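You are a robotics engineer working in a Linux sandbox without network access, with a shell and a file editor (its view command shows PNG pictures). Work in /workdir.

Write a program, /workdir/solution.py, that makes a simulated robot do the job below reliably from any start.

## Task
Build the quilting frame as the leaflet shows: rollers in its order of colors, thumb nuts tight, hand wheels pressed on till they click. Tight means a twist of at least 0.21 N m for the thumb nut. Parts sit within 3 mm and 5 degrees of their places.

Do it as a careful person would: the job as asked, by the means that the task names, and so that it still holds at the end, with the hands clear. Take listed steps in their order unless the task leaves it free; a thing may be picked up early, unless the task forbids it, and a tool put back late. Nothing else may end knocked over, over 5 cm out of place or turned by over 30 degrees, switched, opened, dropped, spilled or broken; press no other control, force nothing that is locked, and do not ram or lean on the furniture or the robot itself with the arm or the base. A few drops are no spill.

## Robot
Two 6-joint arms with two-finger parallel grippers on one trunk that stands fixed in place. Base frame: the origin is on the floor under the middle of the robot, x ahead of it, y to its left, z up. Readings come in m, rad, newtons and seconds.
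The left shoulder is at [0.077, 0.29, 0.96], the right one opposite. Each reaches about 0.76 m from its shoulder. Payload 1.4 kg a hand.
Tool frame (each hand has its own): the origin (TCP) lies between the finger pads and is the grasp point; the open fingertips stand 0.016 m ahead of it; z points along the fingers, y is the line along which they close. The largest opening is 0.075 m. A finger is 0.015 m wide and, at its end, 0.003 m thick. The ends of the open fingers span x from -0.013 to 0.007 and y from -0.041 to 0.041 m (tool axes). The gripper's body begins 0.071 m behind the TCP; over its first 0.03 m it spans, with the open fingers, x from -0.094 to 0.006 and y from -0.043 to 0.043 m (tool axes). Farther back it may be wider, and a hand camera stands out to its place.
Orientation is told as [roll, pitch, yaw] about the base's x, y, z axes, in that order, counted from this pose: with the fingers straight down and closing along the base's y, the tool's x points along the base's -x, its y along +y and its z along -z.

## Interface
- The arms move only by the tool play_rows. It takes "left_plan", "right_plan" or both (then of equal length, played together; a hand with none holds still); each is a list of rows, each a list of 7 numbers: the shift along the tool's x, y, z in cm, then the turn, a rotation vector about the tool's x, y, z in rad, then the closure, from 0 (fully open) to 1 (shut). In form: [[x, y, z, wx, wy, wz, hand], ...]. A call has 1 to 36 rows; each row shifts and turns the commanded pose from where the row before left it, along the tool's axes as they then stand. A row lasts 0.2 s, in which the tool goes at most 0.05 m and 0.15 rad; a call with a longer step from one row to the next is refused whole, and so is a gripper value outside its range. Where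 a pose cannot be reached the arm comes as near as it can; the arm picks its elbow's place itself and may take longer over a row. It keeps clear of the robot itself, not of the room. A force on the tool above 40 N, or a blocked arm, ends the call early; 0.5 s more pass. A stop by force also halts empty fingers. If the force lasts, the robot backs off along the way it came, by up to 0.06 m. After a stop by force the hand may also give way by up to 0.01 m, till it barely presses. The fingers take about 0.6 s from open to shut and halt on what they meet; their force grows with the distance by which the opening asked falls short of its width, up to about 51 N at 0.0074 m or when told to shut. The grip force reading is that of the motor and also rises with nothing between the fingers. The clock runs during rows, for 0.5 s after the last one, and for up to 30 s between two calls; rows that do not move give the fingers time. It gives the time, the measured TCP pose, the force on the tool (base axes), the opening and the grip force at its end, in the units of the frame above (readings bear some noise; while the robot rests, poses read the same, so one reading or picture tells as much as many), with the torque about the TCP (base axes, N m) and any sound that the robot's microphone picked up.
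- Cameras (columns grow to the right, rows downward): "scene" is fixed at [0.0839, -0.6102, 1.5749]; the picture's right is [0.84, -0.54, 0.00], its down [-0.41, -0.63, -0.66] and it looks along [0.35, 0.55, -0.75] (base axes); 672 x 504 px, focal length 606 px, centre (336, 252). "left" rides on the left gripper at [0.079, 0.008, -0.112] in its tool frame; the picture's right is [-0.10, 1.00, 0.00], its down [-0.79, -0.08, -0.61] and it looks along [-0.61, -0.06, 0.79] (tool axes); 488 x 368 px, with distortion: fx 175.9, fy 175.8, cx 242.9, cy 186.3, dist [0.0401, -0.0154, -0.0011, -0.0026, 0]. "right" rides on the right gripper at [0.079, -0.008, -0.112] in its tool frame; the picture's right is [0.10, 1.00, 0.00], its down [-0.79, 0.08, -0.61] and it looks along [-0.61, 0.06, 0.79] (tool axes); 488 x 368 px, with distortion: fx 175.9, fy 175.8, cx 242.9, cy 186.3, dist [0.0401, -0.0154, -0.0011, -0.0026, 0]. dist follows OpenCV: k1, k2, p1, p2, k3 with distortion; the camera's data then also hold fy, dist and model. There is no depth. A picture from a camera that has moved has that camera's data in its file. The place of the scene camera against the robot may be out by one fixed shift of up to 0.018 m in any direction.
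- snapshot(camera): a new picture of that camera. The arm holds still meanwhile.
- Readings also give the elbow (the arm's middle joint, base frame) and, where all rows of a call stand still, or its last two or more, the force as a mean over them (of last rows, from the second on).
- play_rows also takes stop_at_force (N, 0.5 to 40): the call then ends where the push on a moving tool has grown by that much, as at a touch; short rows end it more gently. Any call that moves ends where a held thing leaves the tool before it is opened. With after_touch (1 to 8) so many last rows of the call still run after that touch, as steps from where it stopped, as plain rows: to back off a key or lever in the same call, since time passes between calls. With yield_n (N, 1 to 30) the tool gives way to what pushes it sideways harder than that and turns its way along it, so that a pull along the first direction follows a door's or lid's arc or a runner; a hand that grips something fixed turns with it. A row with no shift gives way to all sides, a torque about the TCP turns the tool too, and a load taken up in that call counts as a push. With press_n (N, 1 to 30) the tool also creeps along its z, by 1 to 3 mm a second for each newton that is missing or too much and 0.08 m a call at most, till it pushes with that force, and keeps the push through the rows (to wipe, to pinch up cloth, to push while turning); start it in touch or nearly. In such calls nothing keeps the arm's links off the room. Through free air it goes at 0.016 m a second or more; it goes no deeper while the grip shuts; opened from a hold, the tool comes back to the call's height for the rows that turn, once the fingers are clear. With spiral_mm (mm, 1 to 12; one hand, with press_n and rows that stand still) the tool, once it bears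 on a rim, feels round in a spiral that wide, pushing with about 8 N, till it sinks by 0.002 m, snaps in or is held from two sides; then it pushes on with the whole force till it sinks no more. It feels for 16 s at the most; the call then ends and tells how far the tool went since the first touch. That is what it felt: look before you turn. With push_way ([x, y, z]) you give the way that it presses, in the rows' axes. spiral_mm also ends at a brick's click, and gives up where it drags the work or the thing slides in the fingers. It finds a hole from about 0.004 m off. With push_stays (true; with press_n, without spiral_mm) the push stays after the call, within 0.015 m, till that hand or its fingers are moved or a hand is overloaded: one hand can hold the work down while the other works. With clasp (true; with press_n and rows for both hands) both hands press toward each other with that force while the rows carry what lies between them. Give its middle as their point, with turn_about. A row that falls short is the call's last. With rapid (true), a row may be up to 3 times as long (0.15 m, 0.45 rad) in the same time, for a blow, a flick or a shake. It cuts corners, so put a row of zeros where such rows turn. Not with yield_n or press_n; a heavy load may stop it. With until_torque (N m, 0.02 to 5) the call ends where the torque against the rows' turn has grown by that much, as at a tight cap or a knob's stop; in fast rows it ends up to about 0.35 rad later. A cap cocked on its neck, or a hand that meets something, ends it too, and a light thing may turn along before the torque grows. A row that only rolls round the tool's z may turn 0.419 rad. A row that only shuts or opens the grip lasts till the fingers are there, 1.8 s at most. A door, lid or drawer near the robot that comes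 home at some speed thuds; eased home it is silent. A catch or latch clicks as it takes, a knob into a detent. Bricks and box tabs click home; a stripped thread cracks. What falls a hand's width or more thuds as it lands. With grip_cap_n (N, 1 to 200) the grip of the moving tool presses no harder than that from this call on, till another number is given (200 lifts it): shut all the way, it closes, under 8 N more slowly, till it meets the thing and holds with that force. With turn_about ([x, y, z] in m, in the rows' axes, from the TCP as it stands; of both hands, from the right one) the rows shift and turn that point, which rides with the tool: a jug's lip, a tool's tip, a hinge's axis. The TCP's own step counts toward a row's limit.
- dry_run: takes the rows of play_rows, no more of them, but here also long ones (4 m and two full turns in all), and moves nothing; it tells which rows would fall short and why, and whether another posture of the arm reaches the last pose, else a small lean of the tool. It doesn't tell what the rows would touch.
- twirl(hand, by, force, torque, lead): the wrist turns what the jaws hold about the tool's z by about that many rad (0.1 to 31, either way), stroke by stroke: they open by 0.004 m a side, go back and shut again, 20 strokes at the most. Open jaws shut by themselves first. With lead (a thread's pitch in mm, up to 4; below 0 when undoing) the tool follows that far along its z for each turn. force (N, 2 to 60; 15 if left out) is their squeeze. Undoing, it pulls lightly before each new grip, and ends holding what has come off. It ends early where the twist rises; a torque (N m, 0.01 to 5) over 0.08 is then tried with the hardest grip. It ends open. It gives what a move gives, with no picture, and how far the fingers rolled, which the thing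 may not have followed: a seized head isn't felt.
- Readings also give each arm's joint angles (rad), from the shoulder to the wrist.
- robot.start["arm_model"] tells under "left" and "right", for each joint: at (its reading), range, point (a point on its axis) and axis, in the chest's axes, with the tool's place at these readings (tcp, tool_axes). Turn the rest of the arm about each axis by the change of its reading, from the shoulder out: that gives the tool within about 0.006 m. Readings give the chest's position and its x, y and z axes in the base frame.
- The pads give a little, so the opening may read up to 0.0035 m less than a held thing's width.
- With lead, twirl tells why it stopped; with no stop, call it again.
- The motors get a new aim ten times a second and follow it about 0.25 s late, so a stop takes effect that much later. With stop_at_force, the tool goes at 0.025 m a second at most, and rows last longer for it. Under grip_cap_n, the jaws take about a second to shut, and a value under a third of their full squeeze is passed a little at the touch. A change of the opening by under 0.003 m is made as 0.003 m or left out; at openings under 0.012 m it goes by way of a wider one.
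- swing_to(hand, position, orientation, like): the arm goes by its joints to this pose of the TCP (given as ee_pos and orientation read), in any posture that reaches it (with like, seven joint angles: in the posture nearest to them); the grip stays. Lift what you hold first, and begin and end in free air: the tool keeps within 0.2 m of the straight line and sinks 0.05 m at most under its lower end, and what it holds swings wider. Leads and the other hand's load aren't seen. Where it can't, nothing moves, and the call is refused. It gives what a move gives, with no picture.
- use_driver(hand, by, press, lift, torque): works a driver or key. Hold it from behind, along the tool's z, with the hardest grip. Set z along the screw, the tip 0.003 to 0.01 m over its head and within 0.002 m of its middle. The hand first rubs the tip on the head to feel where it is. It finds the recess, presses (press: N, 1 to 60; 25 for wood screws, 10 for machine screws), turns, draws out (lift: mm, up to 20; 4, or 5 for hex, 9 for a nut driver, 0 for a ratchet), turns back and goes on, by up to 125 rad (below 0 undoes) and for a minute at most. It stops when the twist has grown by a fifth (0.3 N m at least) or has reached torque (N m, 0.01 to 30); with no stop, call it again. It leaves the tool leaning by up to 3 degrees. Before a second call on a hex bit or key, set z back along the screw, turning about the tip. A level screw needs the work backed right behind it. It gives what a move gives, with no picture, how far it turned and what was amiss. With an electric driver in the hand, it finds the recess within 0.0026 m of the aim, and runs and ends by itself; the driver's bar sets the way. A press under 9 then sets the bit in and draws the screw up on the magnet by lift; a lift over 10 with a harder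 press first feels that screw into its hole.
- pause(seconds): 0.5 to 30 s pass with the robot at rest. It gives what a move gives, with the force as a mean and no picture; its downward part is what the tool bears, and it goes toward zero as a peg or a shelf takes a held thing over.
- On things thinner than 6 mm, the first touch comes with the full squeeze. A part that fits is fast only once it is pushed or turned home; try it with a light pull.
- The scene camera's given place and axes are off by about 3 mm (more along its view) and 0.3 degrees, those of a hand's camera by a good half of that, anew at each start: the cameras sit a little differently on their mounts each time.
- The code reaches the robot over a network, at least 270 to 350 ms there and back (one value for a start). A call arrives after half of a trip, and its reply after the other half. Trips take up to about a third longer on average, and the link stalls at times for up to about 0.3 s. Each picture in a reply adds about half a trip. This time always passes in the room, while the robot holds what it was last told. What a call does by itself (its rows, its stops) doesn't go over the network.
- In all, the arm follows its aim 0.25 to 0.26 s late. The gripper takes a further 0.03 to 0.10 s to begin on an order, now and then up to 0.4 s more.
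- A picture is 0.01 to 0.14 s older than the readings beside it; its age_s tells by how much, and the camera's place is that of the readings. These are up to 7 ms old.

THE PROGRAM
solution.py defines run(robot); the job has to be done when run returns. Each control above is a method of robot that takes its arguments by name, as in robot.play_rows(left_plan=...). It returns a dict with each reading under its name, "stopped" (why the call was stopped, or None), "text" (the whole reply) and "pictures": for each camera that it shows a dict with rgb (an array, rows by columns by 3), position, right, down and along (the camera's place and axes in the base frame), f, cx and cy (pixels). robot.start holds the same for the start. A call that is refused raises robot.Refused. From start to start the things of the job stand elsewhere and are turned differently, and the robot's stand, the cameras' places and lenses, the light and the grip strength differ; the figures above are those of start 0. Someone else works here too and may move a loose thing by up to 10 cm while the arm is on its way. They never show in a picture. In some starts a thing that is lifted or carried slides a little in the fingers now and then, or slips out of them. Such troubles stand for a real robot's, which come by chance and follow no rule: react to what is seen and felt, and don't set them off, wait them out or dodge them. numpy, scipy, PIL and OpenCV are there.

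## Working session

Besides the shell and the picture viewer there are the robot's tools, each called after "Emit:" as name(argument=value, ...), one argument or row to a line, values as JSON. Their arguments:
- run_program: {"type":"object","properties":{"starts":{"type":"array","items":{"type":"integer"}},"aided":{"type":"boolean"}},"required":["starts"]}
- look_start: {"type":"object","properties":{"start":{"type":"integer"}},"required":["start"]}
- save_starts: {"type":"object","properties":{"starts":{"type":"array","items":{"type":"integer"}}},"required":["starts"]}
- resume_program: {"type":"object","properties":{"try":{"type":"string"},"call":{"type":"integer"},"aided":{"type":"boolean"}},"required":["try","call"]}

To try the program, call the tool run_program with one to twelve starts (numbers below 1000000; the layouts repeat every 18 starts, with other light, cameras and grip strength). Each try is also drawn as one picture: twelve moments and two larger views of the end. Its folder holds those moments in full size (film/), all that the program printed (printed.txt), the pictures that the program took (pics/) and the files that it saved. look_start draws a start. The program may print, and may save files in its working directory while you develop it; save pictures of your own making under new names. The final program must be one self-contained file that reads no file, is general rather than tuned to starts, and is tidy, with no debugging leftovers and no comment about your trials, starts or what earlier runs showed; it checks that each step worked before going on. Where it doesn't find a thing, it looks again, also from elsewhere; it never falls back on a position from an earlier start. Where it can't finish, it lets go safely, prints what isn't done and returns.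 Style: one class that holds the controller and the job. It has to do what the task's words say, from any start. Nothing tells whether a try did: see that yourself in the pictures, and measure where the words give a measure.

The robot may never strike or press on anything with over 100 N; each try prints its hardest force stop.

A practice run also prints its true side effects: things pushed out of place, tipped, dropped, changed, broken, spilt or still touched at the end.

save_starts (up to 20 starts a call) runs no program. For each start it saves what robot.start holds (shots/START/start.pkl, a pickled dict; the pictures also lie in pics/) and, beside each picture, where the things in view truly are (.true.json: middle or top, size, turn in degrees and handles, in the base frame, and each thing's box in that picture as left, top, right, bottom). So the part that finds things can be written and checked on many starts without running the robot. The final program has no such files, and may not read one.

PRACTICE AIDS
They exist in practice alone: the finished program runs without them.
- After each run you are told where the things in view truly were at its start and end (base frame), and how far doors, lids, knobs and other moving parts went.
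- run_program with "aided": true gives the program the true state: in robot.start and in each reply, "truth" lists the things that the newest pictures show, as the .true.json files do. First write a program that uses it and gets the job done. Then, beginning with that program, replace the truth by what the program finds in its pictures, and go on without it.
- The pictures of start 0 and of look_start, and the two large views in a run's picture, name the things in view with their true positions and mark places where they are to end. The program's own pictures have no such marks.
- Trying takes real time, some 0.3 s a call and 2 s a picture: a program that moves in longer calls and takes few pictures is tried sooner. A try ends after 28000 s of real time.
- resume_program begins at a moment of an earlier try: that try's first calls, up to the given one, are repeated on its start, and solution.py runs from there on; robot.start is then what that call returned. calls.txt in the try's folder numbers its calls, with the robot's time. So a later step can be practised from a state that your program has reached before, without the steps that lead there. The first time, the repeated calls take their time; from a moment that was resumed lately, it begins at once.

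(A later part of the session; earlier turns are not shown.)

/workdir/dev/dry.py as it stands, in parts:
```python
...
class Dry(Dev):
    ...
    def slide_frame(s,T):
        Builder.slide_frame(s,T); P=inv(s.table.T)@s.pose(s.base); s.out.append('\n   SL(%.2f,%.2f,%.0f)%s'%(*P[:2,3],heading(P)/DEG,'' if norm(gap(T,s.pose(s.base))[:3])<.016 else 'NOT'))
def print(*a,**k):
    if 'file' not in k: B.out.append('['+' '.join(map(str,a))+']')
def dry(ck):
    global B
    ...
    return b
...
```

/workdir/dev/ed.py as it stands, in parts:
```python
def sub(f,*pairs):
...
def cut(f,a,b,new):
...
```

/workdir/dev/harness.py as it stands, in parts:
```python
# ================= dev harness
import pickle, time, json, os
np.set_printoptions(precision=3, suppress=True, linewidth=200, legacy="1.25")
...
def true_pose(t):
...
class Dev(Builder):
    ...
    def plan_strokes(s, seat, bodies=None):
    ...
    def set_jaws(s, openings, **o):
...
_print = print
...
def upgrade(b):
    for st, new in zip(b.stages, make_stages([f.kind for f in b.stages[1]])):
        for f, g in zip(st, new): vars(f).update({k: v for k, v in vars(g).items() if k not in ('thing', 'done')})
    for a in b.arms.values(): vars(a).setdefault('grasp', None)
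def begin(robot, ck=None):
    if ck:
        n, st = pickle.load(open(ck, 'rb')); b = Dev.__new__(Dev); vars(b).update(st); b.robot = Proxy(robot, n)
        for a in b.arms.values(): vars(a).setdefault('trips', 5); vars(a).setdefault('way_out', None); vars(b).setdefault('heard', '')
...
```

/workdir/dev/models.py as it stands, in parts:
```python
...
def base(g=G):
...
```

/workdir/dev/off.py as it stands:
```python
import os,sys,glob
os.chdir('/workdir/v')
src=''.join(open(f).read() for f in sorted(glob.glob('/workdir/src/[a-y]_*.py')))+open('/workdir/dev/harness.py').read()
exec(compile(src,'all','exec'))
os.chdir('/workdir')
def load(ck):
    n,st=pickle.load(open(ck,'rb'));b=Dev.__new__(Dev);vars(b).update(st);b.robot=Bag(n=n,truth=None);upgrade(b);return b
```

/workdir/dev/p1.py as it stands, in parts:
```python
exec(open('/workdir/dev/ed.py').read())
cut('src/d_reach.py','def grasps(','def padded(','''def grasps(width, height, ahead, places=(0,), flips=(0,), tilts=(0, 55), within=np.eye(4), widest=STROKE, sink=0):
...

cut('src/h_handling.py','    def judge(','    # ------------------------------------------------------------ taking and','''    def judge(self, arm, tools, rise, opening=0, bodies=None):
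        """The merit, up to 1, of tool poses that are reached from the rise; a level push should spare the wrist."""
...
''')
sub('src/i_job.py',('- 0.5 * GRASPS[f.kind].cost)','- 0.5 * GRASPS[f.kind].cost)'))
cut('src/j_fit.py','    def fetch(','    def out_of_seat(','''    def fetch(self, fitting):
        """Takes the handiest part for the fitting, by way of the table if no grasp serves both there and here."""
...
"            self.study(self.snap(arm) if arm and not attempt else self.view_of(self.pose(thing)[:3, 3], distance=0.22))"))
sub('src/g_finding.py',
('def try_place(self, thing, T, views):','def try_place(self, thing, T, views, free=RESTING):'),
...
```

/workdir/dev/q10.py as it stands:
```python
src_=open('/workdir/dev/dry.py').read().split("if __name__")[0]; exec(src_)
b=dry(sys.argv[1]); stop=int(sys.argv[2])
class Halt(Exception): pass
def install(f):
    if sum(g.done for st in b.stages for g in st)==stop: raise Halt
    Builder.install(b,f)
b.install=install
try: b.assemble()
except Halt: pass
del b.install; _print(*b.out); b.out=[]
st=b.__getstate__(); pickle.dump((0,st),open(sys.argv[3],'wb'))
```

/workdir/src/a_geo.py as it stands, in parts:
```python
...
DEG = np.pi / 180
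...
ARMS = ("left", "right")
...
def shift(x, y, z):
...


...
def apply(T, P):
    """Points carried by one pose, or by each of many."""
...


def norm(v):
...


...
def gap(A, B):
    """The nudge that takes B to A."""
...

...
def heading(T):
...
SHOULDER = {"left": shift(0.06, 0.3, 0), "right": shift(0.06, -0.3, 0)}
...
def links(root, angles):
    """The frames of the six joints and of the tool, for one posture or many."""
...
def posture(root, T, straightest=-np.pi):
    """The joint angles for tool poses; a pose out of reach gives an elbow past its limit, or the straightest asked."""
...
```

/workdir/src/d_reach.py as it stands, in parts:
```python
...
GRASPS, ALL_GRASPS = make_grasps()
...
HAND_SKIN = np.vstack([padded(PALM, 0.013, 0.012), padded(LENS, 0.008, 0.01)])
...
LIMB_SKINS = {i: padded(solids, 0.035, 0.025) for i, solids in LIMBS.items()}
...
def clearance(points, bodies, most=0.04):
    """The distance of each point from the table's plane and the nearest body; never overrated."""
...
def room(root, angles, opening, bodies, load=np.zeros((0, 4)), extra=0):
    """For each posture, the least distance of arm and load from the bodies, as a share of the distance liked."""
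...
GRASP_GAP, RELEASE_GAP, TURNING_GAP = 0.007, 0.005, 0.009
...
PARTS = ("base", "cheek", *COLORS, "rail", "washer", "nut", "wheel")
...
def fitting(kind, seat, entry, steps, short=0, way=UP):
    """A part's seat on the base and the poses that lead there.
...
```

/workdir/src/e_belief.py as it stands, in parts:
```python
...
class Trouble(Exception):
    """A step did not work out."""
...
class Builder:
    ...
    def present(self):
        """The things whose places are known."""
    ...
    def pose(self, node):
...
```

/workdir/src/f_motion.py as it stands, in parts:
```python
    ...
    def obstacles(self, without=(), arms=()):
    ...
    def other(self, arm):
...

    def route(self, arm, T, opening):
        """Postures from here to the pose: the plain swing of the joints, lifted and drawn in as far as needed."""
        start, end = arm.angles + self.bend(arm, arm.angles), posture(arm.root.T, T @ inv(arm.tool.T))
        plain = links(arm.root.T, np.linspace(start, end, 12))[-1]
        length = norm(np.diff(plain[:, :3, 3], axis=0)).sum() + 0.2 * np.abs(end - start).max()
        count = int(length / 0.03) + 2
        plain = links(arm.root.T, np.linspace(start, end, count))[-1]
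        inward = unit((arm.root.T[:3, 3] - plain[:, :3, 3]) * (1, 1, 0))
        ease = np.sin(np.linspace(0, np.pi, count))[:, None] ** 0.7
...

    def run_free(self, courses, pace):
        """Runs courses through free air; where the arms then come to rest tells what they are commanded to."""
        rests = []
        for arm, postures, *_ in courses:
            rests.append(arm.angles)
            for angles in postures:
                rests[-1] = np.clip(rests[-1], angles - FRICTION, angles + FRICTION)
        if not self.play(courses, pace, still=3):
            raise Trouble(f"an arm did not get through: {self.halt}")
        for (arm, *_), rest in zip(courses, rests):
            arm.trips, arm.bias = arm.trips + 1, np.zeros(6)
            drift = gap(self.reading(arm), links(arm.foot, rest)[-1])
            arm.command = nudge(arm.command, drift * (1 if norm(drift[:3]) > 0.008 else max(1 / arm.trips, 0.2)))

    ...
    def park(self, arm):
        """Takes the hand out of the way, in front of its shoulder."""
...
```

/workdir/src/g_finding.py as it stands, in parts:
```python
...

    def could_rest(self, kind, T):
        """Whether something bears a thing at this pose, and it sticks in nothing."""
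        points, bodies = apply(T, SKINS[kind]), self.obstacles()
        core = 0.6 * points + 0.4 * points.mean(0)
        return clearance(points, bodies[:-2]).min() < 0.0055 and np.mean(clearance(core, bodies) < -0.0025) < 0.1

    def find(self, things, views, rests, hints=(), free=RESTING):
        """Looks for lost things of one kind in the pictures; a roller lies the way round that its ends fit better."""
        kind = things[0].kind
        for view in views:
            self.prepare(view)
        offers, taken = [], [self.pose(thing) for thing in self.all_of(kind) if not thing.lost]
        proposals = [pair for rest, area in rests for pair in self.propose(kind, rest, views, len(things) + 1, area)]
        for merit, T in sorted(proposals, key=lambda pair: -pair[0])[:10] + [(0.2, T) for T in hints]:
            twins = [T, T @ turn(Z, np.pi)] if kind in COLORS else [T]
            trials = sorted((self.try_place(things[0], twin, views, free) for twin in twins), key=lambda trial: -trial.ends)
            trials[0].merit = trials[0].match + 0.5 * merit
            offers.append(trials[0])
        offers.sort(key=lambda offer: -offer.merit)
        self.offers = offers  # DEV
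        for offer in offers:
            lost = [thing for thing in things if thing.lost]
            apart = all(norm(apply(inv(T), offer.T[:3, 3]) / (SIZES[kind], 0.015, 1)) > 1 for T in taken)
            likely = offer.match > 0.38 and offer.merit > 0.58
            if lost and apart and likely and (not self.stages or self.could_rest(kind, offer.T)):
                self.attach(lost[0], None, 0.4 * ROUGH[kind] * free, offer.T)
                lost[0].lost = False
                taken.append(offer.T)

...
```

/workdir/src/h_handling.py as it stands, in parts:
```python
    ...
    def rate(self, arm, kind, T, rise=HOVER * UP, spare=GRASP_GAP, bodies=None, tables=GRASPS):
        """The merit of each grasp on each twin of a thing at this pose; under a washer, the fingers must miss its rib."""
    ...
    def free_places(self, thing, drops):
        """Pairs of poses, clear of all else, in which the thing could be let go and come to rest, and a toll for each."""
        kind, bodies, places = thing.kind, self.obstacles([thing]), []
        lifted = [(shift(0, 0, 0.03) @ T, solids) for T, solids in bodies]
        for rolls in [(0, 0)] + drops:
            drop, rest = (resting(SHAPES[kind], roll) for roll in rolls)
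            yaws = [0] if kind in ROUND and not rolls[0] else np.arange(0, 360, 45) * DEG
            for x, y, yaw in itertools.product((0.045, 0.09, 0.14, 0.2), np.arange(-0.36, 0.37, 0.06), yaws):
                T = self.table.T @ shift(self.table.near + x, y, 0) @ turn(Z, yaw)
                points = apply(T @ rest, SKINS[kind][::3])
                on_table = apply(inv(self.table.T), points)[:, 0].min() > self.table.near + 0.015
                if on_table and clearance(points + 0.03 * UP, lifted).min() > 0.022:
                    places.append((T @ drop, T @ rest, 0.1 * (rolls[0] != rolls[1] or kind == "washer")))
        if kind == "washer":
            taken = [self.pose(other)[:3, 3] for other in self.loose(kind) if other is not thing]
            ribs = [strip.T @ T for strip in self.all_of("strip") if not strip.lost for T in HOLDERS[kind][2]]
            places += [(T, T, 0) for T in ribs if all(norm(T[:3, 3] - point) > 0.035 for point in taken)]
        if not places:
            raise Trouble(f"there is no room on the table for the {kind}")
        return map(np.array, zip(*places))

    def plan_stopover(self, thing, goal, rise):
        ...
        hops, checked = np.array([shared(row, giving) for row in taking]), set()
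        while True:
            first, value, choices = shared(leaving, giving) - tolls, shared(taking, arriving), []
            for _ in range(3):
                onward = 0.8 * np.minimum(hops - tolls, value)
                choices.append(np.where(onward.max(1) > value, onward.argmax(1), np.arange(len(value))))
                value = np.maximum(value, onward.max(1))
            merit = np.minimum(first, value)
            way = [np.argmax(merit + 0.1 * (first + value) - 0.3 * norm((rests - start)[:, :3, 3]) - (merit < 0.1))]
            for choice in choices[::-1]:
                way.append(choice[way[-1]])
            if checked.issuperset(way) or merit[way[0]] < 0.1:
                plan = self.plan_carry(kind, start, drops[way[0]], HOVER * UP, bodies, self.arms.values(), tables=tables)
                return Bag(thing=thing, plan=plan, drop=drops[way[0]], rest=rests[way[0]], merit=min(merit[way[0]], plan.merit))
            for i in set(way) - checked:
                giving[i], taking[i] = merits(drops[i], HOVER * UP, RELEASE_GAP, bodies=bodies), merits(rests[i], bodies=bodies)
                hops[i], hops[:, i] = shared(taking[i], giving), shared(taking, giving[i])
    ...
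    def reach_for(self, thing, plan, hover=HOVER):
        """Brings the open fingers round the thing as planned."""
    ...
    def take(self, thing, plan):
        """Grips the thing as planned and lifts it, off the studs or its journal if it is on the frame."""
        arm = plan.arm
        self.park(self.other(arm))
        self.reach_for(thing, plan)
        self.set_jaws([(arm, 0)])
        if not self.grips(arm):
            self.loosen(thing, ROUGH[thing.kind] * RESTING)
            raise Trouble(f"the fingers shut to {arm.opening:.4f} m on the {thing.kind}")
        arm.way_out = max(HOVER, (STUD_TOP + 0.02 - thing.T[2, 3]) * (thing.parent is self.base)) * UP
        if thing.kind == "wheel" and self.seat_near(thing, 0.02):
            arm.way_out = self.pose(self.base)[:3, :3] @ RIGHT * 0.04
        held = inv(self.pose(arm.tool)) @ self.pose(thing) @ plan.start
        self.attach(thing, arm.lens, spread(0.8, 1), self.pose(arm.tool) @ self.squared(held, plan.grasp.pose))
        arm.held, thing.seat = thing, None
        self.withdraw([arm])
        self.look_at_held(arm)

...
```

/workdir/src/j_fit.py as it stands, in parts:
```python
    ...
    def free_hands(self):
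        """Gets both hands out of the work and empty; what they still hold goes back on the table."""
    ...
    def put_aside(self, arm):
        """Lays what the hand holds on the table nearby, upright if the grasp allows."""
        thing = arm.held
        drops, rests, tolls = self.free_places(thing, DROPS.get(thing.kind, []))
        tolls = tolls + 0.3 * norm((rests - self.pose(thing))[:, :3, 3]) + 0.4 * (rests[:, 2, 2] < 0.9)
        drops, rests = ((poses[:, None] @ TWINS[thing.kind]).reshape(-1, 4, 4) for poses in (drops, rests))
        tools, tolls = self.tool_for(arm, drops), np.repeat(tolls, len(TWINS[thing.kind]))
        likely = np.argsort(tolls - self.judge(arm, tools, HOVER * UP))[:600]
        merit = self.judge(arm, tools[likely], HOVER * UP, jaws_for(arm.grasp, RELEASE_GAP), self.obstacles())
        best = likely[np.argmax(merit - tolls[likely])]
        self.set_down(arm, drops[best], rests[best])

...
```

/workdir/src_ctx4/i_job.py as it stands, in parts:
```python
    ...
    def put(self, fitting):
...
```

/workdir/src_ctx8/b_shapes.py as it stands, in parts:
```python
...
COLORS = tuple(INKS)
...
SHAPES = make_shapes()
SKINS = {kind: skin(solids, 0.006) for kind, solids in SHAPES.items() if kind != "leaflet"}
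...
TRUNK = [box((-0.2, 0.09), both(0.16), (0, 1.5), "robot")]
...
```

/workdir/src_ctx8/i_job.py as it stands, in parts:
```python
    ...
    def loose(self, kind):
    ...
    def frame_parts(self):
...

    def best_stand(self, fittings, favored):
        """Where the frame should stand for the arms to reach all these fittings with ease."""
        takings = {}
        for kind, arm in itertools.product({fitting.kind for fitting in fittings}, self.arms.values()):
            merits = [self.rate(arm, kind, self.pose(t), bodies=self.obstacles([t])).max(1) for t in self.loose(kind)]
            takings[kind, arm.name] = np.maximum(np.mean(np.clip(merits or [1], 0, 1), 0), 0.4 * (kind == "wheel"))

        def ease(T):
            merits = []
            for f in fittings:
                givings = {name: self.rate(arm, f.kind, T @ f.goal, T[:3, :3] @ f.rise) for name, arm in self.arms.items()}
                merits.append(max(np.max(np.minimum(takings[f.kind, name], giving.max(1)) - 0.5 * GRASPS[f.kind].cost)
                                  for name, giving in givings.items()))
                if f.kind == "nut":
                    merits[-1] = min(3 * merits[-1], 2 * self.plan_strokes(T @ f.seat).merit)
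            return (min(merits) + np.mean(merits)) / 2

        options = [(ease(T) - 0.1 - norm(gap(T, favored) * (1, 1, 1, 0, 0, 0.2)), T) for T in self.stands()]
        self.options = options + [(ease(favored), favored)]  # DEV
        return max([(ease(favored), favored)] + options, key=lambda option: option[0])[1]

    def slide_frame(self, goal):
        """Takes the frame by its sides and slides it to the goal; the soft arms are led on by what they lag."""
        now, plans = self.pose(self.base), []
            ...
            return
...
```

```bash
cd /workdir && python3 - <<'E'
exec(open('dev/ed.py').read())
sub('src/h_handling.py',("- 0.3 * norm((rests - start)[:, :3, 3]) - (merit < 0.1))]","- 0.1 * norm((rests - start)[:, :3, 3]) - (merit < 0.1))]"))
cut('src/i_job.py','    def best_stand(','    def slide_frame(','''    def takings(self, fittings, stand):
        """For each kind of part and arm, the merit of each grasp where the parts lie, were the frame at this stand."""
        now, self.base.T, merits = self.base.T, stand, {}
        for kind, arm in itertools.product({fitting.kind for fitting in fittings}, self.arms.values()):
            each = [self.rate(arm, kind, self.pose(t), bodies=self.obstacles([t])).max(1) for t in self.loose(kind)]
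            merits[kind, arm.name] = np.maximum(np.mean(np.clip(each or [1], 0, 1), 0), 0.4 * (kind == "wheel"))
        bodies, self.base.T = self.obstacles(), now
        return merits, bodies

    def ease(self, fittings, stand, takings, bodies=None):
        """How easily the arms reach all these fittings with the frame at this stand."""
        merits = []
        for f in fittings:
            ways = [np.minimum(takings[f.kind, name] - 0.5 * GRASPS[f.kind].cost,
                               self.rate(arm, f.kind, stand @ f.goal, stand[:3, :3] @ f.rise, RELEASE_GAP, bodies).max(1)
                               - 0.5 * GRASPS[f.kind].cost) for name, arm in self.arms.items()]
            merits.append(np.max(ways))
            if f.kind == "nut":
                merits[-1] = min(3 * merits[-1], 2 * self.plan_strokes(stand @ f.seat, bodies).merit)
        return (min(merits) + np.mean(merits)) / 2

    def best_stand(self, fittings, favored):
        """Where the frame should stand for these fittings; the likeliest stands are rated again with all that is near."""
        def toll(T):
            return 0 if T is favored else 0.1 + norm(gap(T, favored) * (1, 1, 1, 0, 0, 0.2))

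        takings, _ = self.takings(fittings, self.base.T)
        stands = sorted(self.stands(), key=lambda T: toll(T) - self.ease(fittings, T, takings))
        options = []
        for T in [favored] + stands[:40]:
            options.append((self.ease(fittings, T, *self.takings(fittings, T)) - toll(T), T))
            if T is not favored and max(merit for merit, _ in options) > self.ease(fittings, T, takings) - toll(T) - 0.03:
                break
        self.options = options  # DEV
        return max(options, key=lambda option: option[0])[1]

''')
sub('src/i_job.py',('''            ways = [np.minimum(takings[f.kind, name] - 0.5 * GRASPS[f.kind].cost,
                               self.rate(arm, f.kind, stand @ f.goal, stand[:3, :3] @ f.rise, RELEASE_GAP, bodies).max(1)
                               - 0.5 * GRASPS[f.kind].cost) for name, arm in self.arms.items()]
            merits.append(np.max(ways))
''','''            goal, rise = stand @ f.goal, stand[:3, :3] @ f.rise
            ways = [np.minimum(takings[f.kind, name], self.rate(arm, f.kind, goal, rise, RELEASE_GAP, bodies).max(1))
                    for name, arm in self.arms.items()]
            merits.append(np.max(ways - 0.5 * GRASPS[f.kind].cost))
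'''))
sub('src/h_handling.py',('''        if not places:
            raise Trouble(f"there is no room on the table for the {kind}")
        return map(np.array, zip(*places))
''','''        places.append((thing.origin if thing.parent in self.hands() else self.pose(thing),) * 2 + (0.2,))
        return map(np.array, zip(*places))
'''))
E
grep -n "def plan_strokes" -A3 dev/harness.py
```

```text
41:    def plan_strokes(s, seat, bodies=None):
42-        p = super().plan_strokes(seat, bodies)
43-        if not bodies: return p
44-        s.say('STROKES', p.arm.name, 'span %.0f tilt %.0f' % ((p.begin-p.end)/DEG, np.arccos(-p.grasp.pose[2,2])/DEG)); return p
```

```bash
cd /workdir && python3 - <<'E'
exec(open('dev/ed.py').read())
sub('src/h_handling.py',('''        places.append((thing.origin if thing.parent in self.hands() else self.pose(thing),) * 2 + (0.2,))
        return map(np.array, zip(*places))
''','''        places.append((thing.origin, thing.origin, 0 if self.could_rest(kind, thing.origin, [thing]) else 9))
        return map(np.array, zip(*places))
'''),
('''0.1 * (rolls[0] != rolls[1] or kind == "washer")))''','''0.1 * (rolls[0] != rolls[1] or kind in ("washer", *COLORS))))'''),
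('''        arm = plan.arm
        self.park(self.other(arm))
        self.reach_for(thing, plan)
        self.set_jaws([(arm, 0)])
''','''        arm = plan.arm
        self.park(self.other(arm))
        self.reach_for(thing, plan)
        if thing.parent is None:
            thing.origin = thing.T
        self.set_jaws([(arm, 0)])
'''))
sub('src/g_finding.py',('''    def could_rest(self, kind, T):''','''    def could_rest(self, kind, T, without=()):'''),("points, bodies = apply(T, SKINS[kind]), self.obstacles()","points, bodies = apply(T, SKINS[kind]), self.obstacles(without)"),
('''                lost[0].lost = False
''','''                lost[0].lost, lost[0].origin = False, offer.T
'''))
sub('src/j_fit.py',('''        best = likely[np.argmax(merit - tolls[likely])]
''','''        best = likely[np.argmax(merit - tolls[likely] - (merit < 0.15))]
        if merit.max() < 0.1 or tolls[best] > 5:
            raise Trouble(f"there is no place to put the {thing.kind} down")
'''))
sub('dev/harness.py',("    for a in b.arms.values(): vars(a).setdefault('grasp', None)\n","    for a in b.arms.values(): vars(a).setdefault('grasp', None)\n    for t in b.things: vars(t).setdefault('origin', t.T)\n    vars(b).setdefault('halt', '')\n"),
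("        if not bodies: return p\n","        if sys._getframe(1).f_code.co_name != 'tighten': return p\n"),("import pickle, time, json, os","import pickle, time, json, os, sys"))
E
cat > dev/dall.sh <<'E'
#!/bin/bash
# dall.sh ck... : dry runs on two cores
export OMP_NUM_THREADS=1 OPENBLAS_NUM_THREADS=1; cd /workdir
printf '%s\n' "$@" | xargs -P2 -I{} sh -c 'python3 dev/dry.py runs/{}/ck_survey.pkl > v/dry_{}.txt 2>&1'
for r in "$@"; do cut -c1-420 v/dry_$r.txt; done
E
chmod +x dev/dall.sh; cat > dev/layouts.txt <<'E'
028_start54 028_start55 028_start56 028_start57 028_start58 028_start59 028_start60 028_start61 028_start62 028_start63 028_start64 028_start66 024_start13 024_start14 027_start51 027_start52 027_start53
E
dev/dall.sh 028_start54 028_start55 028_start56 028_start57 028_start58 028_start59
```

```text
runs/028_start54/ck_survey.pkl calls 511 t 1447 cpu 146
   ch:r0.78/50 ch:r0.79/25 
   SL(0.52,-0.06,-24) or:l0.92/18 wh:l0.88/15 bl:l0.19/20 
   SL(0.48,-0.02,0) ra:r0.86/35 ra:r0.86/5 wa:l0.91/25 wa:l1.00/50 wa:l1.00/25 wa:l0.98/40 
   SL(0.48,-0.02,0) nu:r1.00/50 l110/40 nu:r1.00/40 l230/0 
   SL(0.52,-0.12,-24) nu:r1.00/20 r140/25 nu:r1.00/0 r230/0 
   SL(0.55,-0.02,5) wh:l0.85/40 S(0.41,-0.12) [Mishap: the left arm finds no free way.] S(0.50,0.36) wh:l0.86/40 S(0.41,-0.12) [Mishap: the left arm finds no free way.] S(0.50,0.36) wh:l0.86/40 S(0.41,-0.12) [Mishap: the left arm finds no free way.] S(0.50,0.36) wh:l0.86/40 S(0.41,-0.12) [Mishap: the left arm finds no free way.] S(0.50,0.36) wh:l0.86/40 S(0.41,-0.12) [Mishap: the left arm finds no free way.] S(0.50,0
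runs/028_start55/ck_survey.pkl calls 563 t 1651 cpu 67
   ch:r0.78/55 ch:r0.79/20 
   SL(0.52,-0.03,-18) or:l0.68/14 wh:l0.81/10 bl:l0.88/14 
   SL(0.49,-0.03,-9) ra:r0.86/45 ra:r0.85/15 wa:l1.00/50 wa:l0.69/50 wa:l1.00/20 wa:l0.86/30 
   SL(0.49,-0.01,9) nu:r1.00/50 l120/35 nu:r1.00/15 l230/0 
   SL(0.50,-0.11,-18) nu:r1.00/20 r130/25 nu:r0.52/55 r230/0 
   SL(0.53,-0.01,-3) wh:l0.86/40 S(0.40,-0.18) wh:r0.86/20 back+ wh:l0.85/40 S(0.40,-0.18) wh:r0.86/20 back+ wh:l0.85/40 S(0.40,-0.18) wh:r0.80/25 back+ [The quilting frame is built.]
runs/028_start56/ck_survey.pkl calls 564 t 1665 cpu 72
   ch:r0.78/55 ch:r0.79/25 
   SL(0.53,-0.04,-18) or:l0.79/11 wh:l0.80/15 bl:l0.83/22 
   SL(0.50,-0.02,-9) ra:r0.86/45 ra:r0.86/15 wa:l0.82/35 wa:l1.00/50 wa:l1.00/25 wa:l0.99/20 
   SL(0.50,-0.02,9) nu:r1.00/50 l120/40 nu:r1.00/15 l230/0 
   SL(0.51,-0.12,-18) nu:r1.00/20 r150/35 nu:r1.00/45 r230/0 
   SL(0.56,-0.01,-2) wh:l0.96/30 S(0.41,0.13) wh:r0.85/20 back+ wh:l0.98/30 S(0.41,0.13) wh:r0.85/20 back+ wh:l0.85/50 S(0.41,0.13) wh:r0.85/20 back+ [The quilting frame is built.]
runs/028_start57/ck_survey.pkl calls 549 t 1616 cpu 58
   ch:l0.79/55 ch:r0.79/20 
   SL(0.53,-0.03,-24) or:l0.92/20 wh:l0.90/20 bl:l0.88/20 
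   SL(0.51,-0.01,-9) ra:r0.86/45 ra:r0.85/5 wa:l0.83/35 wa:l0.69/50 wa:l1.00/0 wa:l0.95/20 
   SL(0.48,0.01,0) nu:r1.00/45 l120/30 nu:r1.00/15 l220/0 
   SL(0.53,-0.06,-24) nu:r1.00/50 r170/10 nu:r1.00/45 r230/0 
   SL(0.56,0.01,1) wh:r0.60/45 back+ wh:l0.85/30 S(0.41,-0.19) wh:r0.86/20 back+ wh:l0.85/35 S(0.45,-0.19) wh:r0.81/25 back+ [The quilting frame is built.]
runs/028_start58/ck_survey.pkl calls 357 t 1022 cpu 40
   ch:r0.36/55 ch:r0.79/20 
   SL(0.52,-0.03,-18) or:l0.82/18 wh:l0.90/15 bl:l0.37/18 
   SL(0.48,-0.01,0) ra:r0.85/35 ra:r0.85/5 wa:l0.99/25 wa:l1.00/50 wa:l0.84/0 wa:l0.99/40 
   SL(0.48,-0.01,0) nu:r1.00/50 l110/40 nu:r0.98/20 l220/0 
   SL(0.48,-0.01,0) nu:r1.00/25 r120/40 [Mishap: the nut lies where no hand can take it.] [Mishap: the nut lies where no hand can take it.] [Mishap: the nut lies where no hand can take it.] [Mishap: the nut lies where no hand can take it.] [Mishap: the nut lies where no hand can take it.] [Mishap: the nut lies where no hand can take it.] [Mishap: the nut lies where no hand can take it.] [Giving up: the nut lies where
runs/028_start59/ck_survey.pkl calls 552 t 1597 cpu 126
   ch:r0.78/50 ch:r0.79/20 
   SL(0.53,-0.03,-18) or:l0.92/10 wh:l0.91/5 bl:l0.88/11 
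   SL(0.48,-0.01,0) ra:r0.85/30 ra:r0.85/10 wa:l0.89/30 wa:l1.00/50 wa:l1.00/5 wa:l0.98/25 
   SL(0.48,-0.01,0) nu:r1.00/45 l110/40 nu:r1.00/20 l220/0 
   SL(0.51,-0.11,-18) nu:r1.00/15 r150/20 nu:r1.00/50 r230/0 
   SL(0.56,-0.00,1) wh:l0.90/20 S(0.41,-0.00) [Mishap: the left arm finds no free way.] S(0.41,0.06) wh:r0.80/25 back+ wh:l0.91/20 S(0.41,-0.00) [Mishap: the left arm finds no free way.] S(0.45,0.36) wh:l0.91/20 S(0.41,-0.00) [Mishap: the left arm finds no free way.] S(0.45,0.36) wh:l0.91/20 S(0.41,-0.00) [Mishap: the left arm finds no free way.] S(0.45,0.36) wh:l0.91/20 S(0.41,-0.00) [Mishap: the left arm finds no f
```

```bash
cd /workdir && python3 - <<'E'
exec(open('dev/ed.py').read())
cut('src/i_job.py','    def takings(','    def slide_frame(','''    def takings(self, fittings, without=()):
        """For each loose part that these fittings need, the merit of each arm's grasps on it."""
        return [(t.kind, np.array([self.rate(arm, t.kind, self.pose(t), bodies=self.obstacles([t, *without])).max(1)
                                   for arm in self.arms.values()]))
                for kind in dict.fromkeys(fitting.kind for fitting in fittings) for t in self.loose(kind)]

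    def ease(self, fittings, stand, takings, bodies=None):
        """How easily the fittings get their parts, each the handiest one left, with the frame at this stand."""
        merits, takings = [], list(takings)
        for f in fittings:
            goal, rise = stand @ f.goal, stand[:3, :3] @ f.rise
            giving = [self.rate(arm, f.kind, goal, rise, RELEASE_GAP, bodies).max(1) for arm in self.arms.values()]
            ways = [np.max(np.minimum(np.maximum(taking, 0.4 * (kind == "wheel")), giving) - 0.5 * GRASPS[kind].cost)
                    if kind == f.kind else -9 for kind, taking in takings]
            merits.append(max(ways + [-1]))
            if merits[-1] > -1:
                takings.pop(np.argmax(ways))
            if f.kind == "nut":
                turning = 2 * self.plan_strokes(stand @ f.seat, bodies).merit
                merits[-1] = turning if f.thing else min(3 * merits[-1], turning)
        return (2 * min(merits) + np.mean(merits)) / 3

    def best_stand(self, fittings, favored):
        """Where the frame should stand for these fittings; the likeliest stands are rated again with all that is near."""
        takings, now, best = self.takings(fittings, self.frame_parts()), self.base.T, (-9, favored)
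        tolls = [(0, favored)] + [(0.1 + norm(gap(T, favored) * (1, 1, 1, 0, 0, 0.2)), T) for T in self.stands()]
        hopes = [(self.ease(fittings, T, takings) - toll, toll, T) for toll, T in tolls]
        for hope, toll, T in sorted(hopes, key=lambda option: -option[0])[:60]:
            if hope > best[0] + 0.02:
                self.base.T = T
                merit = self.ease(fittings, T, self.takings(fittings), self.obstacles()) - toll
                best = max(best, (merit, T), key=lambda option: option[0])
        self.base.T = now
        self.options = [best]  # DEV
        return best[1]

''')
sub('dev/dry.py',("s.out.append('\\n   SL(%.2f,%.2f,%.0f)%s'%(*P[:2,3],heading(P)/DEG,","s.out.append('\\n   SL(%.2f,%.2f,%.0f m%.2f)%s'%(*P[:2,3],heading(P)/DEG,s.options[0][0],"))
E
export OMP_NUM_THREADS=1 OPENBLAS_NUM_THREADS=1; (python3 dev/q10.py runs/028_start54/ck_survey.pkl 15 v/s54.pkl > v/d1.txt 2>&1 &  python3 dev/q10.py runs/028_start58/ck_survey.pkl 15 v/s58.pkl > v/d2.txt 2>&1; wait); cat v/d1.txt v/d2.txt
```

```text
ch:r0.78/50 ch:r0.79/25 
   SL(0.52,-0.06,-24 m0.64) or:l0.92/18 wh:l0.88/15 bl:l0.19/20 
   SL(0.48,-0.02,0 m0.55) ra:r0.86/35 ra:r0.86/5 wa:l0.91/25 wa:l1.00/50 wa:l1.00/25 wa:l0.98/40 
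   SL(0.48,-0.02,0 m1.17) nu:r1.00/50 l110/40 nu:r1.00/40 l230/0 
   SL(0.52,-0.12,-24 m1.35) nu:r1.00/20 r140/25 nu:r1.00/0 r230/0 
   SL(0.55,-0.02,5 m0.38)
Traceback (most recent call last):
  File "/workdir/dev/q10.py", line 8, in <module>
    try: b.assemble()
         ~~~~~~~~~~^^
  File "all", line 2038, in assemble
  File "all", line 2008, in persist
  File "/workdir/dev/q10.py", line 6, in install
    Builder.install(b,f)
    ~~~~~~~~~~~~~~~^^^^^
  File "all", line 2020, in install
  File "all", line 2106, in put
  File "all", line 1783, in put
  File "all", line 1710, in fetch
Trouble: the nut lies where no hand can take it
```

```bash
cd /workdir && python3 - <<'E'
exec(open('dev/ed.py').read())
sub('src/i_job.py',('''                merits[-1] = turning if f.thing else min(3 * merits[-1], turning)
''','''                merits[-1] = turning if f.thing else min(3 * merits[-1], turning)
            bodies = bodies and bodies + [(stand @ f.seat, SHAPES[f.kind])]
'''))
E
export OMP_NUM_THREADS=1 OPENBLAS_NUM_THREADS=1; (python3 dev/q10.py runs/028_start54/ck_survey.pkl 15 v/s54.pkl > v/d1.txt 2>&1 &  python3 dev/q10.py runs/028_start58/ck_survey.pkl 13 v/s58.pkl > v/d2.txt 2>&1; wait); cat v/d1.txt v/d2.txt; cat > dev/q11.py <<'E'
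exec(open('/workdir/dev/dry.py').read().split("if __name__")[0])
b=dry('v/s58.pkl'); _print([t.T[:3,3] for t in b.loose('nut')], b.base.T[:3,3]); S=list(b.stands()); _print(len(S), sorted({(round(T[0,3],2),round(T[1,3],2),round(heading(T)/DEG)) for T in S}))
for k,m in b.takings(b.stages[4]): _print(m.round(2))
f=b.stages[4][1]
for a in b.arms.values(): _print(b.rate(a,'nut',b.base.T@f.goal,f.rise,RELEASE_GAP,b.obstacles()).max(1).round(2))
b=dry('v/s54.pkl'); f=b.stages[-1][0]; 
try: b.put(f)
except Trouble as e: _print(e)
_print(b.out); arm=b.arms['left']
import inspect
b2=b
def route(s,arm,T,opening):
    code=src[src.index('    def route('):src.index('    def run_free(')].replace("            best = max(best","            _print(level,drawn,round(merit,2),free.round(2),wanted.round(2)); best = max(best")
    d={}; exec('class R:\n'+code,globals(),d); return d['R'].route(s,arm,T,opening)
Dry.route=route
try: b.free_hands()
except Trouble as e: _print(e)
E
python3 dev/q11.py 2>&1 | cut -c1-900 | head -30
```

```text
ch:r0.78/50 ch:r0.79/25 
   SL(0.52,-0.04,-18 m0.35) or:l0.53/18 wh:l0.68/15 bl:l0.65/22 
   SL(0.48,-0.02,0 m0.56) ra:r0.86/35 ra:r0.86/5 wa:l0.90/30 wa:l1.00/50 wa:l1.00/15 wa:l0.98/40 
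   SL(0.48,-0.02,0 m1.17) nu:r1.00/50 l110/40 nu:r1.00/40 l230/0 
   SL(0.52,-0.12,-24 m1.35) nu:r1.00/20 r140/25 nu:r1.00/0 r230/0 
   SL(0.55,-0.02,5 m0.38)
ch:r0.36/55 ch:r0.79/20 
   SL(0.52,-0.03,-18 m0.33) or:l0.82/18 wh:l0.90/15 bl:l0.37/18 
   SL(0.48,-0.01,0 m0.56) ra:r0.85/35 ra:r0.85/5 wa:l0.99/25 wa:l1.00/50 wa:l0.84/0 wa:l0.99/40 
   SL(0.48,-0.01,0 m1.17) nu:r1.00/50 l110/40 nu:r0.98/20 l220/0 
   SL(0.48,-0.01,0 m0.18)
[array([ 0.777, -0.419,  0.74 ]), array([ 0.58 , -0.423,  0.74 ])] [ 0.479 -0.014  0.74 ]
68 [(0.48, -0.11, -1), (0.48, -0.08, -1), (0.48, -0.05, -1), (0.48, -0.03, -1), (0.48, -0.01, -1), (0.48, 0.01, -1), (0.49, -0.11, -1), (0.49, -0.08, -1), (0.49, -0.05, -1), (0.49, -0.03, -1), (0.49, -0.01, -1), (0.49, 0.01, -1), (0.51, -0.11, -10), (0.51, -0.11, -1), (0.51, -0.11, 8), (0.51, -0.08, -10), (0.51, -0.08, -1), (0.51, -0.08, 8), (0.51, -0.05, -10), (0.51, -0.05, -1), (0.51, -0.05, 8), (0.51, -0.03, -10), (0.51, -0.03, -1), (0.51, -0.03, 8), (0.51, -0.01, -10), (0.51, -0.01, -1), (0.51, -0.01, 8), (0.51, 0.01, -1), (0.52, -0.11, -19), (0.52, -0.11, -10), (0.52, -0.11, -1), (0.52, -0.11, 8), (0.52, -0.11, 17), (0.52, -0.08, -19), (0.52, -0.08, -10), (0.52, -0.08, -1), (0.52, -0.08, 8), (0.52, -0.08, 17), (0.52, -0.05, -19), (0.52, -0.05, -10), (0.52, -0.05, -1), (0.52, -0.05, 8), (0.52, -0.05, 17), (0.52, -0.03, -19), (0.52, -0.03, -10), (0.52, -0.03, -1), (0.52, -0.03, 8), (0
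[[-0.55 -0.55 -0.55 -0.55 -0.55 -0.55 -0.55 -0.55 -0.55 -0.55 -0.55 -0.55]
 [-0.55 -0.55 -0.55 -0.55 -0.55 -0.55 -0.55 -0.55 -0.55 -0.55 -0.55 -0.55]]
[[-0.55 -0.55 -0.55 -0.55 -0.55 -0.55 -0.55 -0.55 -0.55 -0.55 -0.55 -0.55]
 [-0.26 -0.55 -0.55 -0.19  1.    1.    1.    1.    1.    1.    1.    0.52]]
[-0.62 -0.55 -0.55  0.06  1.    1.    1.    0.99  0.99  1.    1.    1.  ]
[1. 1. 1. 1. 1. 1. 1. 1. 1. 1. 1. 1.]
the left arm finds no free way
['wh:l0.85/40', 'S(0.41,-0.12)']
0 0 1 [1.21 1.21 1.21 1.21 1.21 1.21 1.21 1.21 1.21 1.21 1.21 1.21 1.21] [1. 1. 1. 1. 1. 1. 1. 1. 1. 1. 1. 1. 1.]
```

```bash
cd /workdir && cat > dev/q12.py <<'E'
exec(open('/workdir/dev/off.py').read())
for ck in sorted(glob.glob('runs/02[3-9]*/ck_survey.pkl')+glob.glob('runs/03*/ck_survey.pkl')):
    b=load(ck); run=ck.split('/')[1]; rec=pickle.load(open(f'runs/{run}/rec.pkl','rb')); tr={}
    for n,name,kw,r in rec:
        if n>b.robot.n: break
        for t in r.get('truth') or []:
            try: k,T=true_pose(t); tr[k,tuple(t['centre'])]=T
            except Exception: pass
    base=[T for (k,_),T in tr.items() if k=='base'][0]; off=b.base.T[:3,3]-base[:3,3]; out=[]
    for t in b.things:
        if t.kind in PARTS:
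            d=min([norm(t.T[:2,3]-T[:2,3]-off[:2]) for (k,_),T in tr.items() if k==t.kind]+[9])
            if d>.008 or t.lost: out.append((t.kind,t.T[:2,3],round(d,3),t.lost))
    _print(run,b.robot.n,out,'nuts x',sorted(round(T[0,3],2) for (k,_),T in tr.items() if k=='nut'))
E
python3 dev/q12.py
```

```text
023_start1 16 [('nut', array([ 0.751, -0.403]), 0.198, False), ('washer', array([0., 0.]), 0.634, True)] nuts x [0.43, 0.49, 0.55]
023_start3 16 [('nut', array([ 0.722, -0.43 ]), 0.204, False), ('nut', array([ 0.745, -0.382]), 0.234, False)] nuts x [0.4, 0.51]
023_start5 16 [('nut', array([ 0.724, -0.406]), 0.213, False), ('nut', array([ 0.579, -0.432]), 0.069, False)] nuts x [0.41, 0.52]
023_start6 16 [] nuts x [0.42, 0.48, 0.54, 0.75]
024_start0 16 [('nut', array([ 0.681, -0.32 ]), 0.228, False), ('nut', array([ 0.538, -0.422]), 0.058, False), ('nut', array([ 0.717, -0.401]), 0.238, False)] nuts x [0.48]
024_start10 46 [] nuts x [0.43, 0.51, 0.58, 0.73]
024_start12 16 [('nut', array([ 0.498, -0.413]), 0.064, False), ('nut', array([ 0.711, -0.412]), 0.265, False), ('nut', array([ 0.557, -0.419]), 0.117, False)] nuts x [0.45]
024_start13 16 [('nut', array([ 0.704, -0.382]), 0.283, False), ('nut', array([ 0.542, -0.433]), 0.119, False), ('nut', array([ 0.646, -0.412]), 0.222, False)] nuts x [0.42]
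024_start14 16 [('nut', array([ 0.556, -0.395]), 0.122, False), ('nut', array([ 0.492, -0.392]), 0.059, False), ('nut', array([ 0.606, -0.423]), 0.175, False)] nuts x [0.42]
024_start8 16 [('nut', array([ 0.57, -0.4 ]), 0.1, False), ('nut', array([ 0.719, -0.409]), 0.129, False)] nuts x [0.47, 0.64]
027_start37 16 [('nut', array([ 0.49 , -0.418]), 0.064, False), ('nut', array([ 0.74 , -0.397]), 0.311, False), ('nut', array([ 0.546, -0.436]), 0.123, False)] nuts x [0.43]
027_start39 16 [('nut', array([ 0.741, -0.385]), 0.235, False), ('nut', array([ 0.718, -0.434]), 0.206, False)] nuts x [0.4, 0.51]
027_start40 16 [('nut', array([ 0.515, -0.414]), 0.073, False), ('nut', array([ 0.579, -0.421]), 0.137, False), ('nut', array([ 0.777, -0.417]), 0.335, False)] nuts x [0.44]
027_start41 33 [('white', array([0.523, 0.227]), 0.052, False), ('nut', array([ 0.514, -0.414]), 0.111, False), ('nut', array([ 0.586, -0.426]), 0.183, False), ('nut', array([ 0.73 , -0.399]), 0.325, False)] nuts x [0.41]
027_start42 16 [('nut', array([ 0.48 , -0.404]), 0.076, False), ('nut', array([ 0.754, -0.326]), 0.335, False), ('nut', array([ 0.541, -0.427]), 0.139, False)] nuts x [0.42]
027_start43 16 [('nut', array([ 0.698, -0.4  ]), 0.175, False), ('nut', array([ 0.615, -0.422]), 0.092, False)] nuts x [0.45, 0.52]
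027_start45 16 [('nut', array([ 0.553, -0.435]), 0.145, False), ('nut', array([ 0.515, -0.352]), 0.112, False)] nuts x [0.41, 0.41]
027_start51 16 [('nut', array([ 0.645, -0.403]), 0.189, False), ('nut', array([ 0.542, -0.394]), 0.091, False), ('nut', array([ 0.707, -0.331]), 0.267, False)] nuts x [0.46]
027_start52 16 [('nut', array([ 0.508, -0.433]), 0.072, False), ('nut', array([ 0.576, -0.409]), 0.139, False), ('nut', array([ 0.716, -0.431]), 0.28, False)] nuts x [0.44]
027_start53 16 [('nut', array([ 0.533, -0.422]), 0.06, False), ('nut', array([ 0.596, -0.427]), 0.123, False), ('nut', array([ 0.746, -0.421]), 0.273, False)] nuts x [0.47]
028_start54 16 [('nut', array([ 0.684, -0.329]), 0.175, False), ('nut', array([ 0.72, -0.41]), 0.179, False)] nuts x [0.48, 0.54]
028_start55 16 [('nut', array([ 0.54 , -0.433]), 0.06, False), ('nut', array([ 0.734, -0.395]), 0.252, False)] nuts x [0.43, 0.49]
028_start56 16 [('nut', array([ 0.695, -0.394]), 0.104, False)] nuts x [0.45, 0.54, 0.59]
028_start57 16 [('nut', array([ 0.743, -0.381]), 0.053, False)] nuts x [0.4, 0.51, 0.72]
028_start58 16 [('nut', array([ 0.515, -0.416]), 0.072, False), ('nut', array([ 0.777, -0.419]), 0.333, False), ('nut', array([ 0.58 , -0.423]), 0.136, False)] nuts x [0.44]
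028_start59 33 [] nuts x [0.41, 0.52, 0.59, 0.73]
028_start60 16 [('nut', array([ 0.471, -0.419]), 0.074, False), ('nut', array([ 0.532, -0.443]), 0.138, False), ('nut', array([ 0.746, -0.343]), 0.333, False)] nuts x [0.42]
028_start61 46 [('white', array([0.561, 0.195]), 0.051, False), ('nut', array([ 0.611, -0.43 ]), 0.088, False), ('washer', array([0., 0.]), 0.654, True)] nuts x [0.45, 0.52, 0.7]
028_start62 16 [('nut', array([ 0.722, -0.406]), 0.13, False), ('nut', array([ 0.572, -0.397]), 0.101, False)] nuts x [0.47, 0.64]
028_start63 46 [('rail', array([0., 0.]), 0.627, True)] nuts x [0.41, 0.41, 0.52, 0.56]
028_start64 16 [('nut', array([ 0.731, -0.356]), 0.308, False), ('nut', array([ 0.505, -0.419]), 0.075, False), ('nut', array([ 0.577, -0.415]), 0.147, False)] nuts x [0.43]
028_start66 16 [('nut', array([ 0.497, -0.41 ]), 0.064, False), ('nut', array([ 0.711, -0.41 ]), 0.266, False), ('nut', array([ 0.557, -0.416]), 0.119, False)] nuts x [0.45]
```

```bash
cd /workdir && cat > dev/q11.py <<'E'
exec(open('/workdir/dev/dry.py').read().split("if __name__")[0])
b=dry('v/s54.pkl'); f=b.stages[-1][0]; 
def route(s,arm,T,opening):
    code=src[src.index('    def route('):src.index('    def run_free(')].replace("            best = max(best","            k=np.argmin((free - wanted) / wanted.clip(0.3)); _print(level,drawn,round(merit,2),k,len(free),free[[0,k,-1]].round(2),fine[k],links(arm.root.T,fine[k])[-1][:3,3]); best = max(best")
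    d={}; exec('class R:\n'+code,globals(),d); _print('route',arm.name,T[:3,3],T[:3,2],posture(arm.root.T,T), s.pose(s.other(arm).tool)[:3,3]); return d['R'].route(s,arm,T,opening)
Dry.route=route
try: b.put(f)
except Trouble as e: _print(e)
E
python3 dev/q11.py 2>&1 | cut -c1-200 | tail -12
```

```text
0 0 1 0 41 [1.21 1.21 1.21] [ 0.377  0.904 -0.726 -0.496 -0.083 -0.272] [ 0.532 -0.125  0.902]
route left [0.57  0.328 0.83 ] [ 0.643 -0.003 -0.766] [ 0.094  0.672  0.103 -1.459 -0.061 -0.071] [ 0.28 -0.3   0.98]
0 0 1 0 27 [1.21 1.21 1.21] [-0.479  0.664 -0.256 -0.928  0.303  0.473] [0.522 0.076 0.903]
route left [ 0.404 -0.117  0.789] [ 0.412 -0.496 -0.764] [-0.846  0.801  0.049 -1.544 -0.025 -0.014] [ 0.28 -0.3   0.98]
0 0 -0.91 33 47 [ 1.21 -0.91  0.43] [-0.581  0.765  0.059 -1.515 -0.032 -0.028] [ 0.494 -0.009  0.802]
0.15 0 0.23 51 59 [1.21 0.19 0.43] [-0.845  0.649 -0.075 -1.266 -0.024 -0.014] [ 0.404 -0.117  0.877]
0.19 0 0.23 57 65 [1.21 0.2  0.43] [-0.844  0.636 -0.098 -1.231 -0.024 -0.014] [ 0.404 -0.117  0.888]
0.19 0.05 0.23 57 65 [1.21 0.2  0.43] [-0.844  0.636 -0.098 -1.231 -0.024 -0.014] [ 0.404 -0.117  0.888]
0.23 0.05 0.22 63 71 [1.21 0.18 0.43] [-0.845  0.646 -0.08  -1.259 -0.024 -0.014] [ 0.404 -0.117  0.88 ]
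0.23 0.12 0.22 63 71 [1.21 0.18 0.43] [-0.845  0.646 -0.08  -1.259 -0.024 -0.014] [ 0.404 -0.117  0.88 ]
0.28 0.16 0.22 62 77 [1.21 0.22 0.43] [-0.842  0.591 -0.44  -0.844 -0.025 -0.016] [ 0.404 -0.117  0.991]
the left arm finds no free way
```

```bash
cd /workdir && cat >> dev/q11.py <<'E'
arm=b.arms['left']; bodies=b.obstacles(arms=[b.other(arm)]); names=[t.kind for t in b.present() if t is not arm.held]+['fence','trunk','hand','l1','l2','l3']
for q in ([-0.845,0.649,-0.075,-1.266,-0.024,-0.014],[-0.842,0.591,-0.44,-0.844,-0.025,-0.016],[-0.846,0.801,0.049,-1.544,-0.025,-0.014]):
    _print([(n,round(room(arm.root.T,np.array([q]),.03,[B],b.load(arm),extra=.008)[0],2)) for n,B in zip(names,bodies) if room(arm.root.T,np.array([q]),.03,[B],b.load(arm),extra=.008)[0]<1])
_print(b.other(arm).angles, b.other(arm).root.T[:3,3], arm.root.T[:3,3])
E
python3 dev/q11.py 2>&1 | cut -c1-200 | tail -4
```

```text
[('trunk', 0.19)]
[('trunk', 0.22)]
[('trunk', 0.43)]
[ 0.048 -0.247  0.464 -0.443 -0.031 -0.003] [ 0.051 -0.31   0.961] [0.05  0.289 0.959]
```

```bash
cd /workdir && cat > dev/m2.py <<'E'
exec(open('/workdir/dev/off.py').read())
out=[]
for d in sorted(glob.glob('runs/02[3-8]*/rec.pkl')):
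    rec=pickle.load(open(d,'rb'))
    for n,name,kw,r in rec:
        if name!='play_rows' or 'plant' not in r: continue
        for a in ARMS:
            q=r['plant'][a][1]; k=[v for k,v in r.items() if k.startswith(a+' hand out of reach') and 'body' in v]
            if a+'_plan' in kw and (abs(q[0])>.7 or k):
                foot=shift(0,0,.96)@SHOULDER[a]; F=links(foot,q)
                c=[clearance(apply(F[i],p[:,:3]),[(np.eye(4),TRUNK)],.2).min() for i,p in LIMB_SKINS.items()]+[clearance(apply(F[-1],HAND_SKIN[:,:3]),[(np.eye(4),TRUNK)],.2).min()]
                out.append((round(min(c),3),d[5:16],n,a,q.round(2),np.round(c,3),bool(k),F[-1][:3,3].round(2)))
out.sort(key=lambda o:o[0])
seen=set()
for o in out:
    key=(o[1],o[6],round(o[0],2))
    if key not in seen and (len(seen)<25 or o[6]): _print(*o); seen.add(key)
E
python3 dev/m2.py; ls runs/028_start58/film | head -3; python3 -c "
import cv2; im=cv2.imread('runs/028_start58/film/'+sorted(__import__('os').listdir('runs/028_start58/film'))[0]); print(im.shape); cv2.imwrite('v/a.png',im)"
```

```text
-0.091 023_start1/ 442 right [ 1.57  0.26  0.17 -0.43  0.03 -0.37] [ 0.004 -0.065 -0.065 -0.091] True [ 0.04 -0.    0.93]
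-0.091 023_start1/ 443 right [ 1.57  0.26  0.17 -0.43  0.03 -0.37] [ 0.004 -0.065 -0.065 -0.091] False [ 0.04 -0.    0.93]
-0.078 023_start1/ 398 right [ 1.51  0.25  0.17 -0.42  0.03 -0.36] [ 0.004 -0.054 -0.047 -0.078] True [ 0.06 -0.01  0.93]
-0.022 023_start1/ 413 right [ 0.88 -0.26  0.73 -0.74 -0.17 -0.76] [ 0.061  0.023  0.043 -0.022] False [ 0.21 -0.12  0.92]
-0.013 023_start1/ 448 right [ 1.11 -0.51  0.95 -0.49 -0.08 -0.79] [ 0.056  0.005  0.003 -0.013] True [ 0.1  -0.18  0.9 ]
-0.007 023_start1/ 453 right [ 0.83 -0.24  0.76 -0.79 -0.26 -0.94] [ 0.063  0.029  0.052 -0.007] False [ 0.23 -0.13  0.9 ]
0.003 023_start1/ 446 right [ 1.04  0.33  0.14 -0.48 -0.02 -0.21] [0.004 0.003 0.102 0.04 ] False [ 0.21 -0.03  0.91]
0.007 023_start1/ 407 right [ 1.01  0.2   0.27 -0.49 -0.02 -0.12] [0.017 0.007 0.092 0.036] False [ 0.21 -0.06  0.92]
0.009 028_start57 181 left [-1.    1.4  -1.1  -0.48  0.54  0.91] [0.009 0.056 0.142 0.057] False [ 0.4  -0.13  0.76]
0.009 028_start61 372 right [ 0.74  0.83  0.26 -1.94  0.68  0.54] [0.036 0.059 0.113 0.009] False [0.39 0.12 0.78]
0.01 023_start3/ 17 left [-0.97  1.12 -0.77 -1.15  0.64  0.63] [0.01  0.049 0.2   0.106] False [ 0.49 -0.19  0.86]
0.01 023_start5/ 406 left [-0.93  0.67 -0.07 -1.15  0.34  0.5 ] [0.016 0.01  0.165 0.144] False [ 0.39 -0.09  0.85]
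0.01 027_start39 17 left [-0.97  1.11 -0.72 -1.18  0.63  0.63] [0.01  0.048 0.2   0.1  ] False [ 0.48 -0.18  0.86]
0.012 026_start0/ 1156 right [ 0.95  1.2  -0.77 -0.92 -0.05 -0.04] [0.012 0.057 0.158 0.083] False [0.41 0.18 0.77]
0.012 028_start59 871 right [-0.74  1.13 -0.27 -0.39  0.51 -0.69] [0.088 0.137 0.051 0.012] False [ 0.38 -0.45  0.76]
0.014 024_start13 406 left [-0.93  0.78 -0.29 -0.92  0.33  0.71] [0.014 0.024 0.183 0.147] False [ 0.39 -0.1   0.85]
0.015 023_start5/ 414 left [-0.93  0.63 -0.13 -1.05  0.34  0.5 ] [0.015 0.016 0.165 0.149] False [ 0.39 -0.09  0.89]
0.015 024_start13 402 left [-0.93  0.77 -0.31 -0.89  0.33  0.71] [0.015 0.023 0.183 0.147] False [ 0.39 -0.1   0.86]
0.015 026_start0/ 1147 right [ 0.93  1.19 -0.76 -0.92  0.05  0.13] [0.015 0.06  0.164 0.089] False [0.41 0.17 0.78]
0.015 028_start63 154 right [ 0.95  1.04 -0.69 -0.89  0.03  0.08] [0.015 0.048 0.2   0.14 ] False [0.4  0.18 0.84]
0.016 028_start61 332 right [ 0.91  0.85 -0.34 -1.01  0.02 -0.05] [0.016 0.035 0.198 0.143] False [0.39 0.13 0.84]
0.017 027_start52 223 right [ 0.93  0.99 -0.77 -0.73 -0.61 -0.9 ] [0.017 0.05  0.2   0.167] False [0.46 0.13 0.9 ]
0.018 027_start39 223 right [ 0.92  0.99 -0.77 -0.73 -0.63 -0.94] [0.018 0.052 0.2   0.168] False [0.47 0.12 0.9 ]
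0.018 028_start60 197 right [ 0.89  1.13 -0.78 -0.87  0.09  0.15] [0.018 0.066 0.198 0.121] False [0.43 0.16 0.82]
0.019 024_start0/ 381 left [-0.92  0.97 -0.77 -0.48  0.26  0.75] [0.019 0.05  0.2   0.154] False [ 0.39 -0.11  0.88]
0.031 023_start1/ 409 right [ 0.85 -0.34  0.81 -0.54 -0.04 -0.23] [0.06  0.033 0.038 0.031] True [ 0.16 -0.18  0.91]
0.093 028_start58 459 left [-0.06 -0.34  0.87 -0.75  0.04  0.15] [0.096 0.093 0.102 0.103] True [0.24 0.29 0.89]
00_0s.png
01_62s.png
02_103s.png
(400, 640, 3)
```

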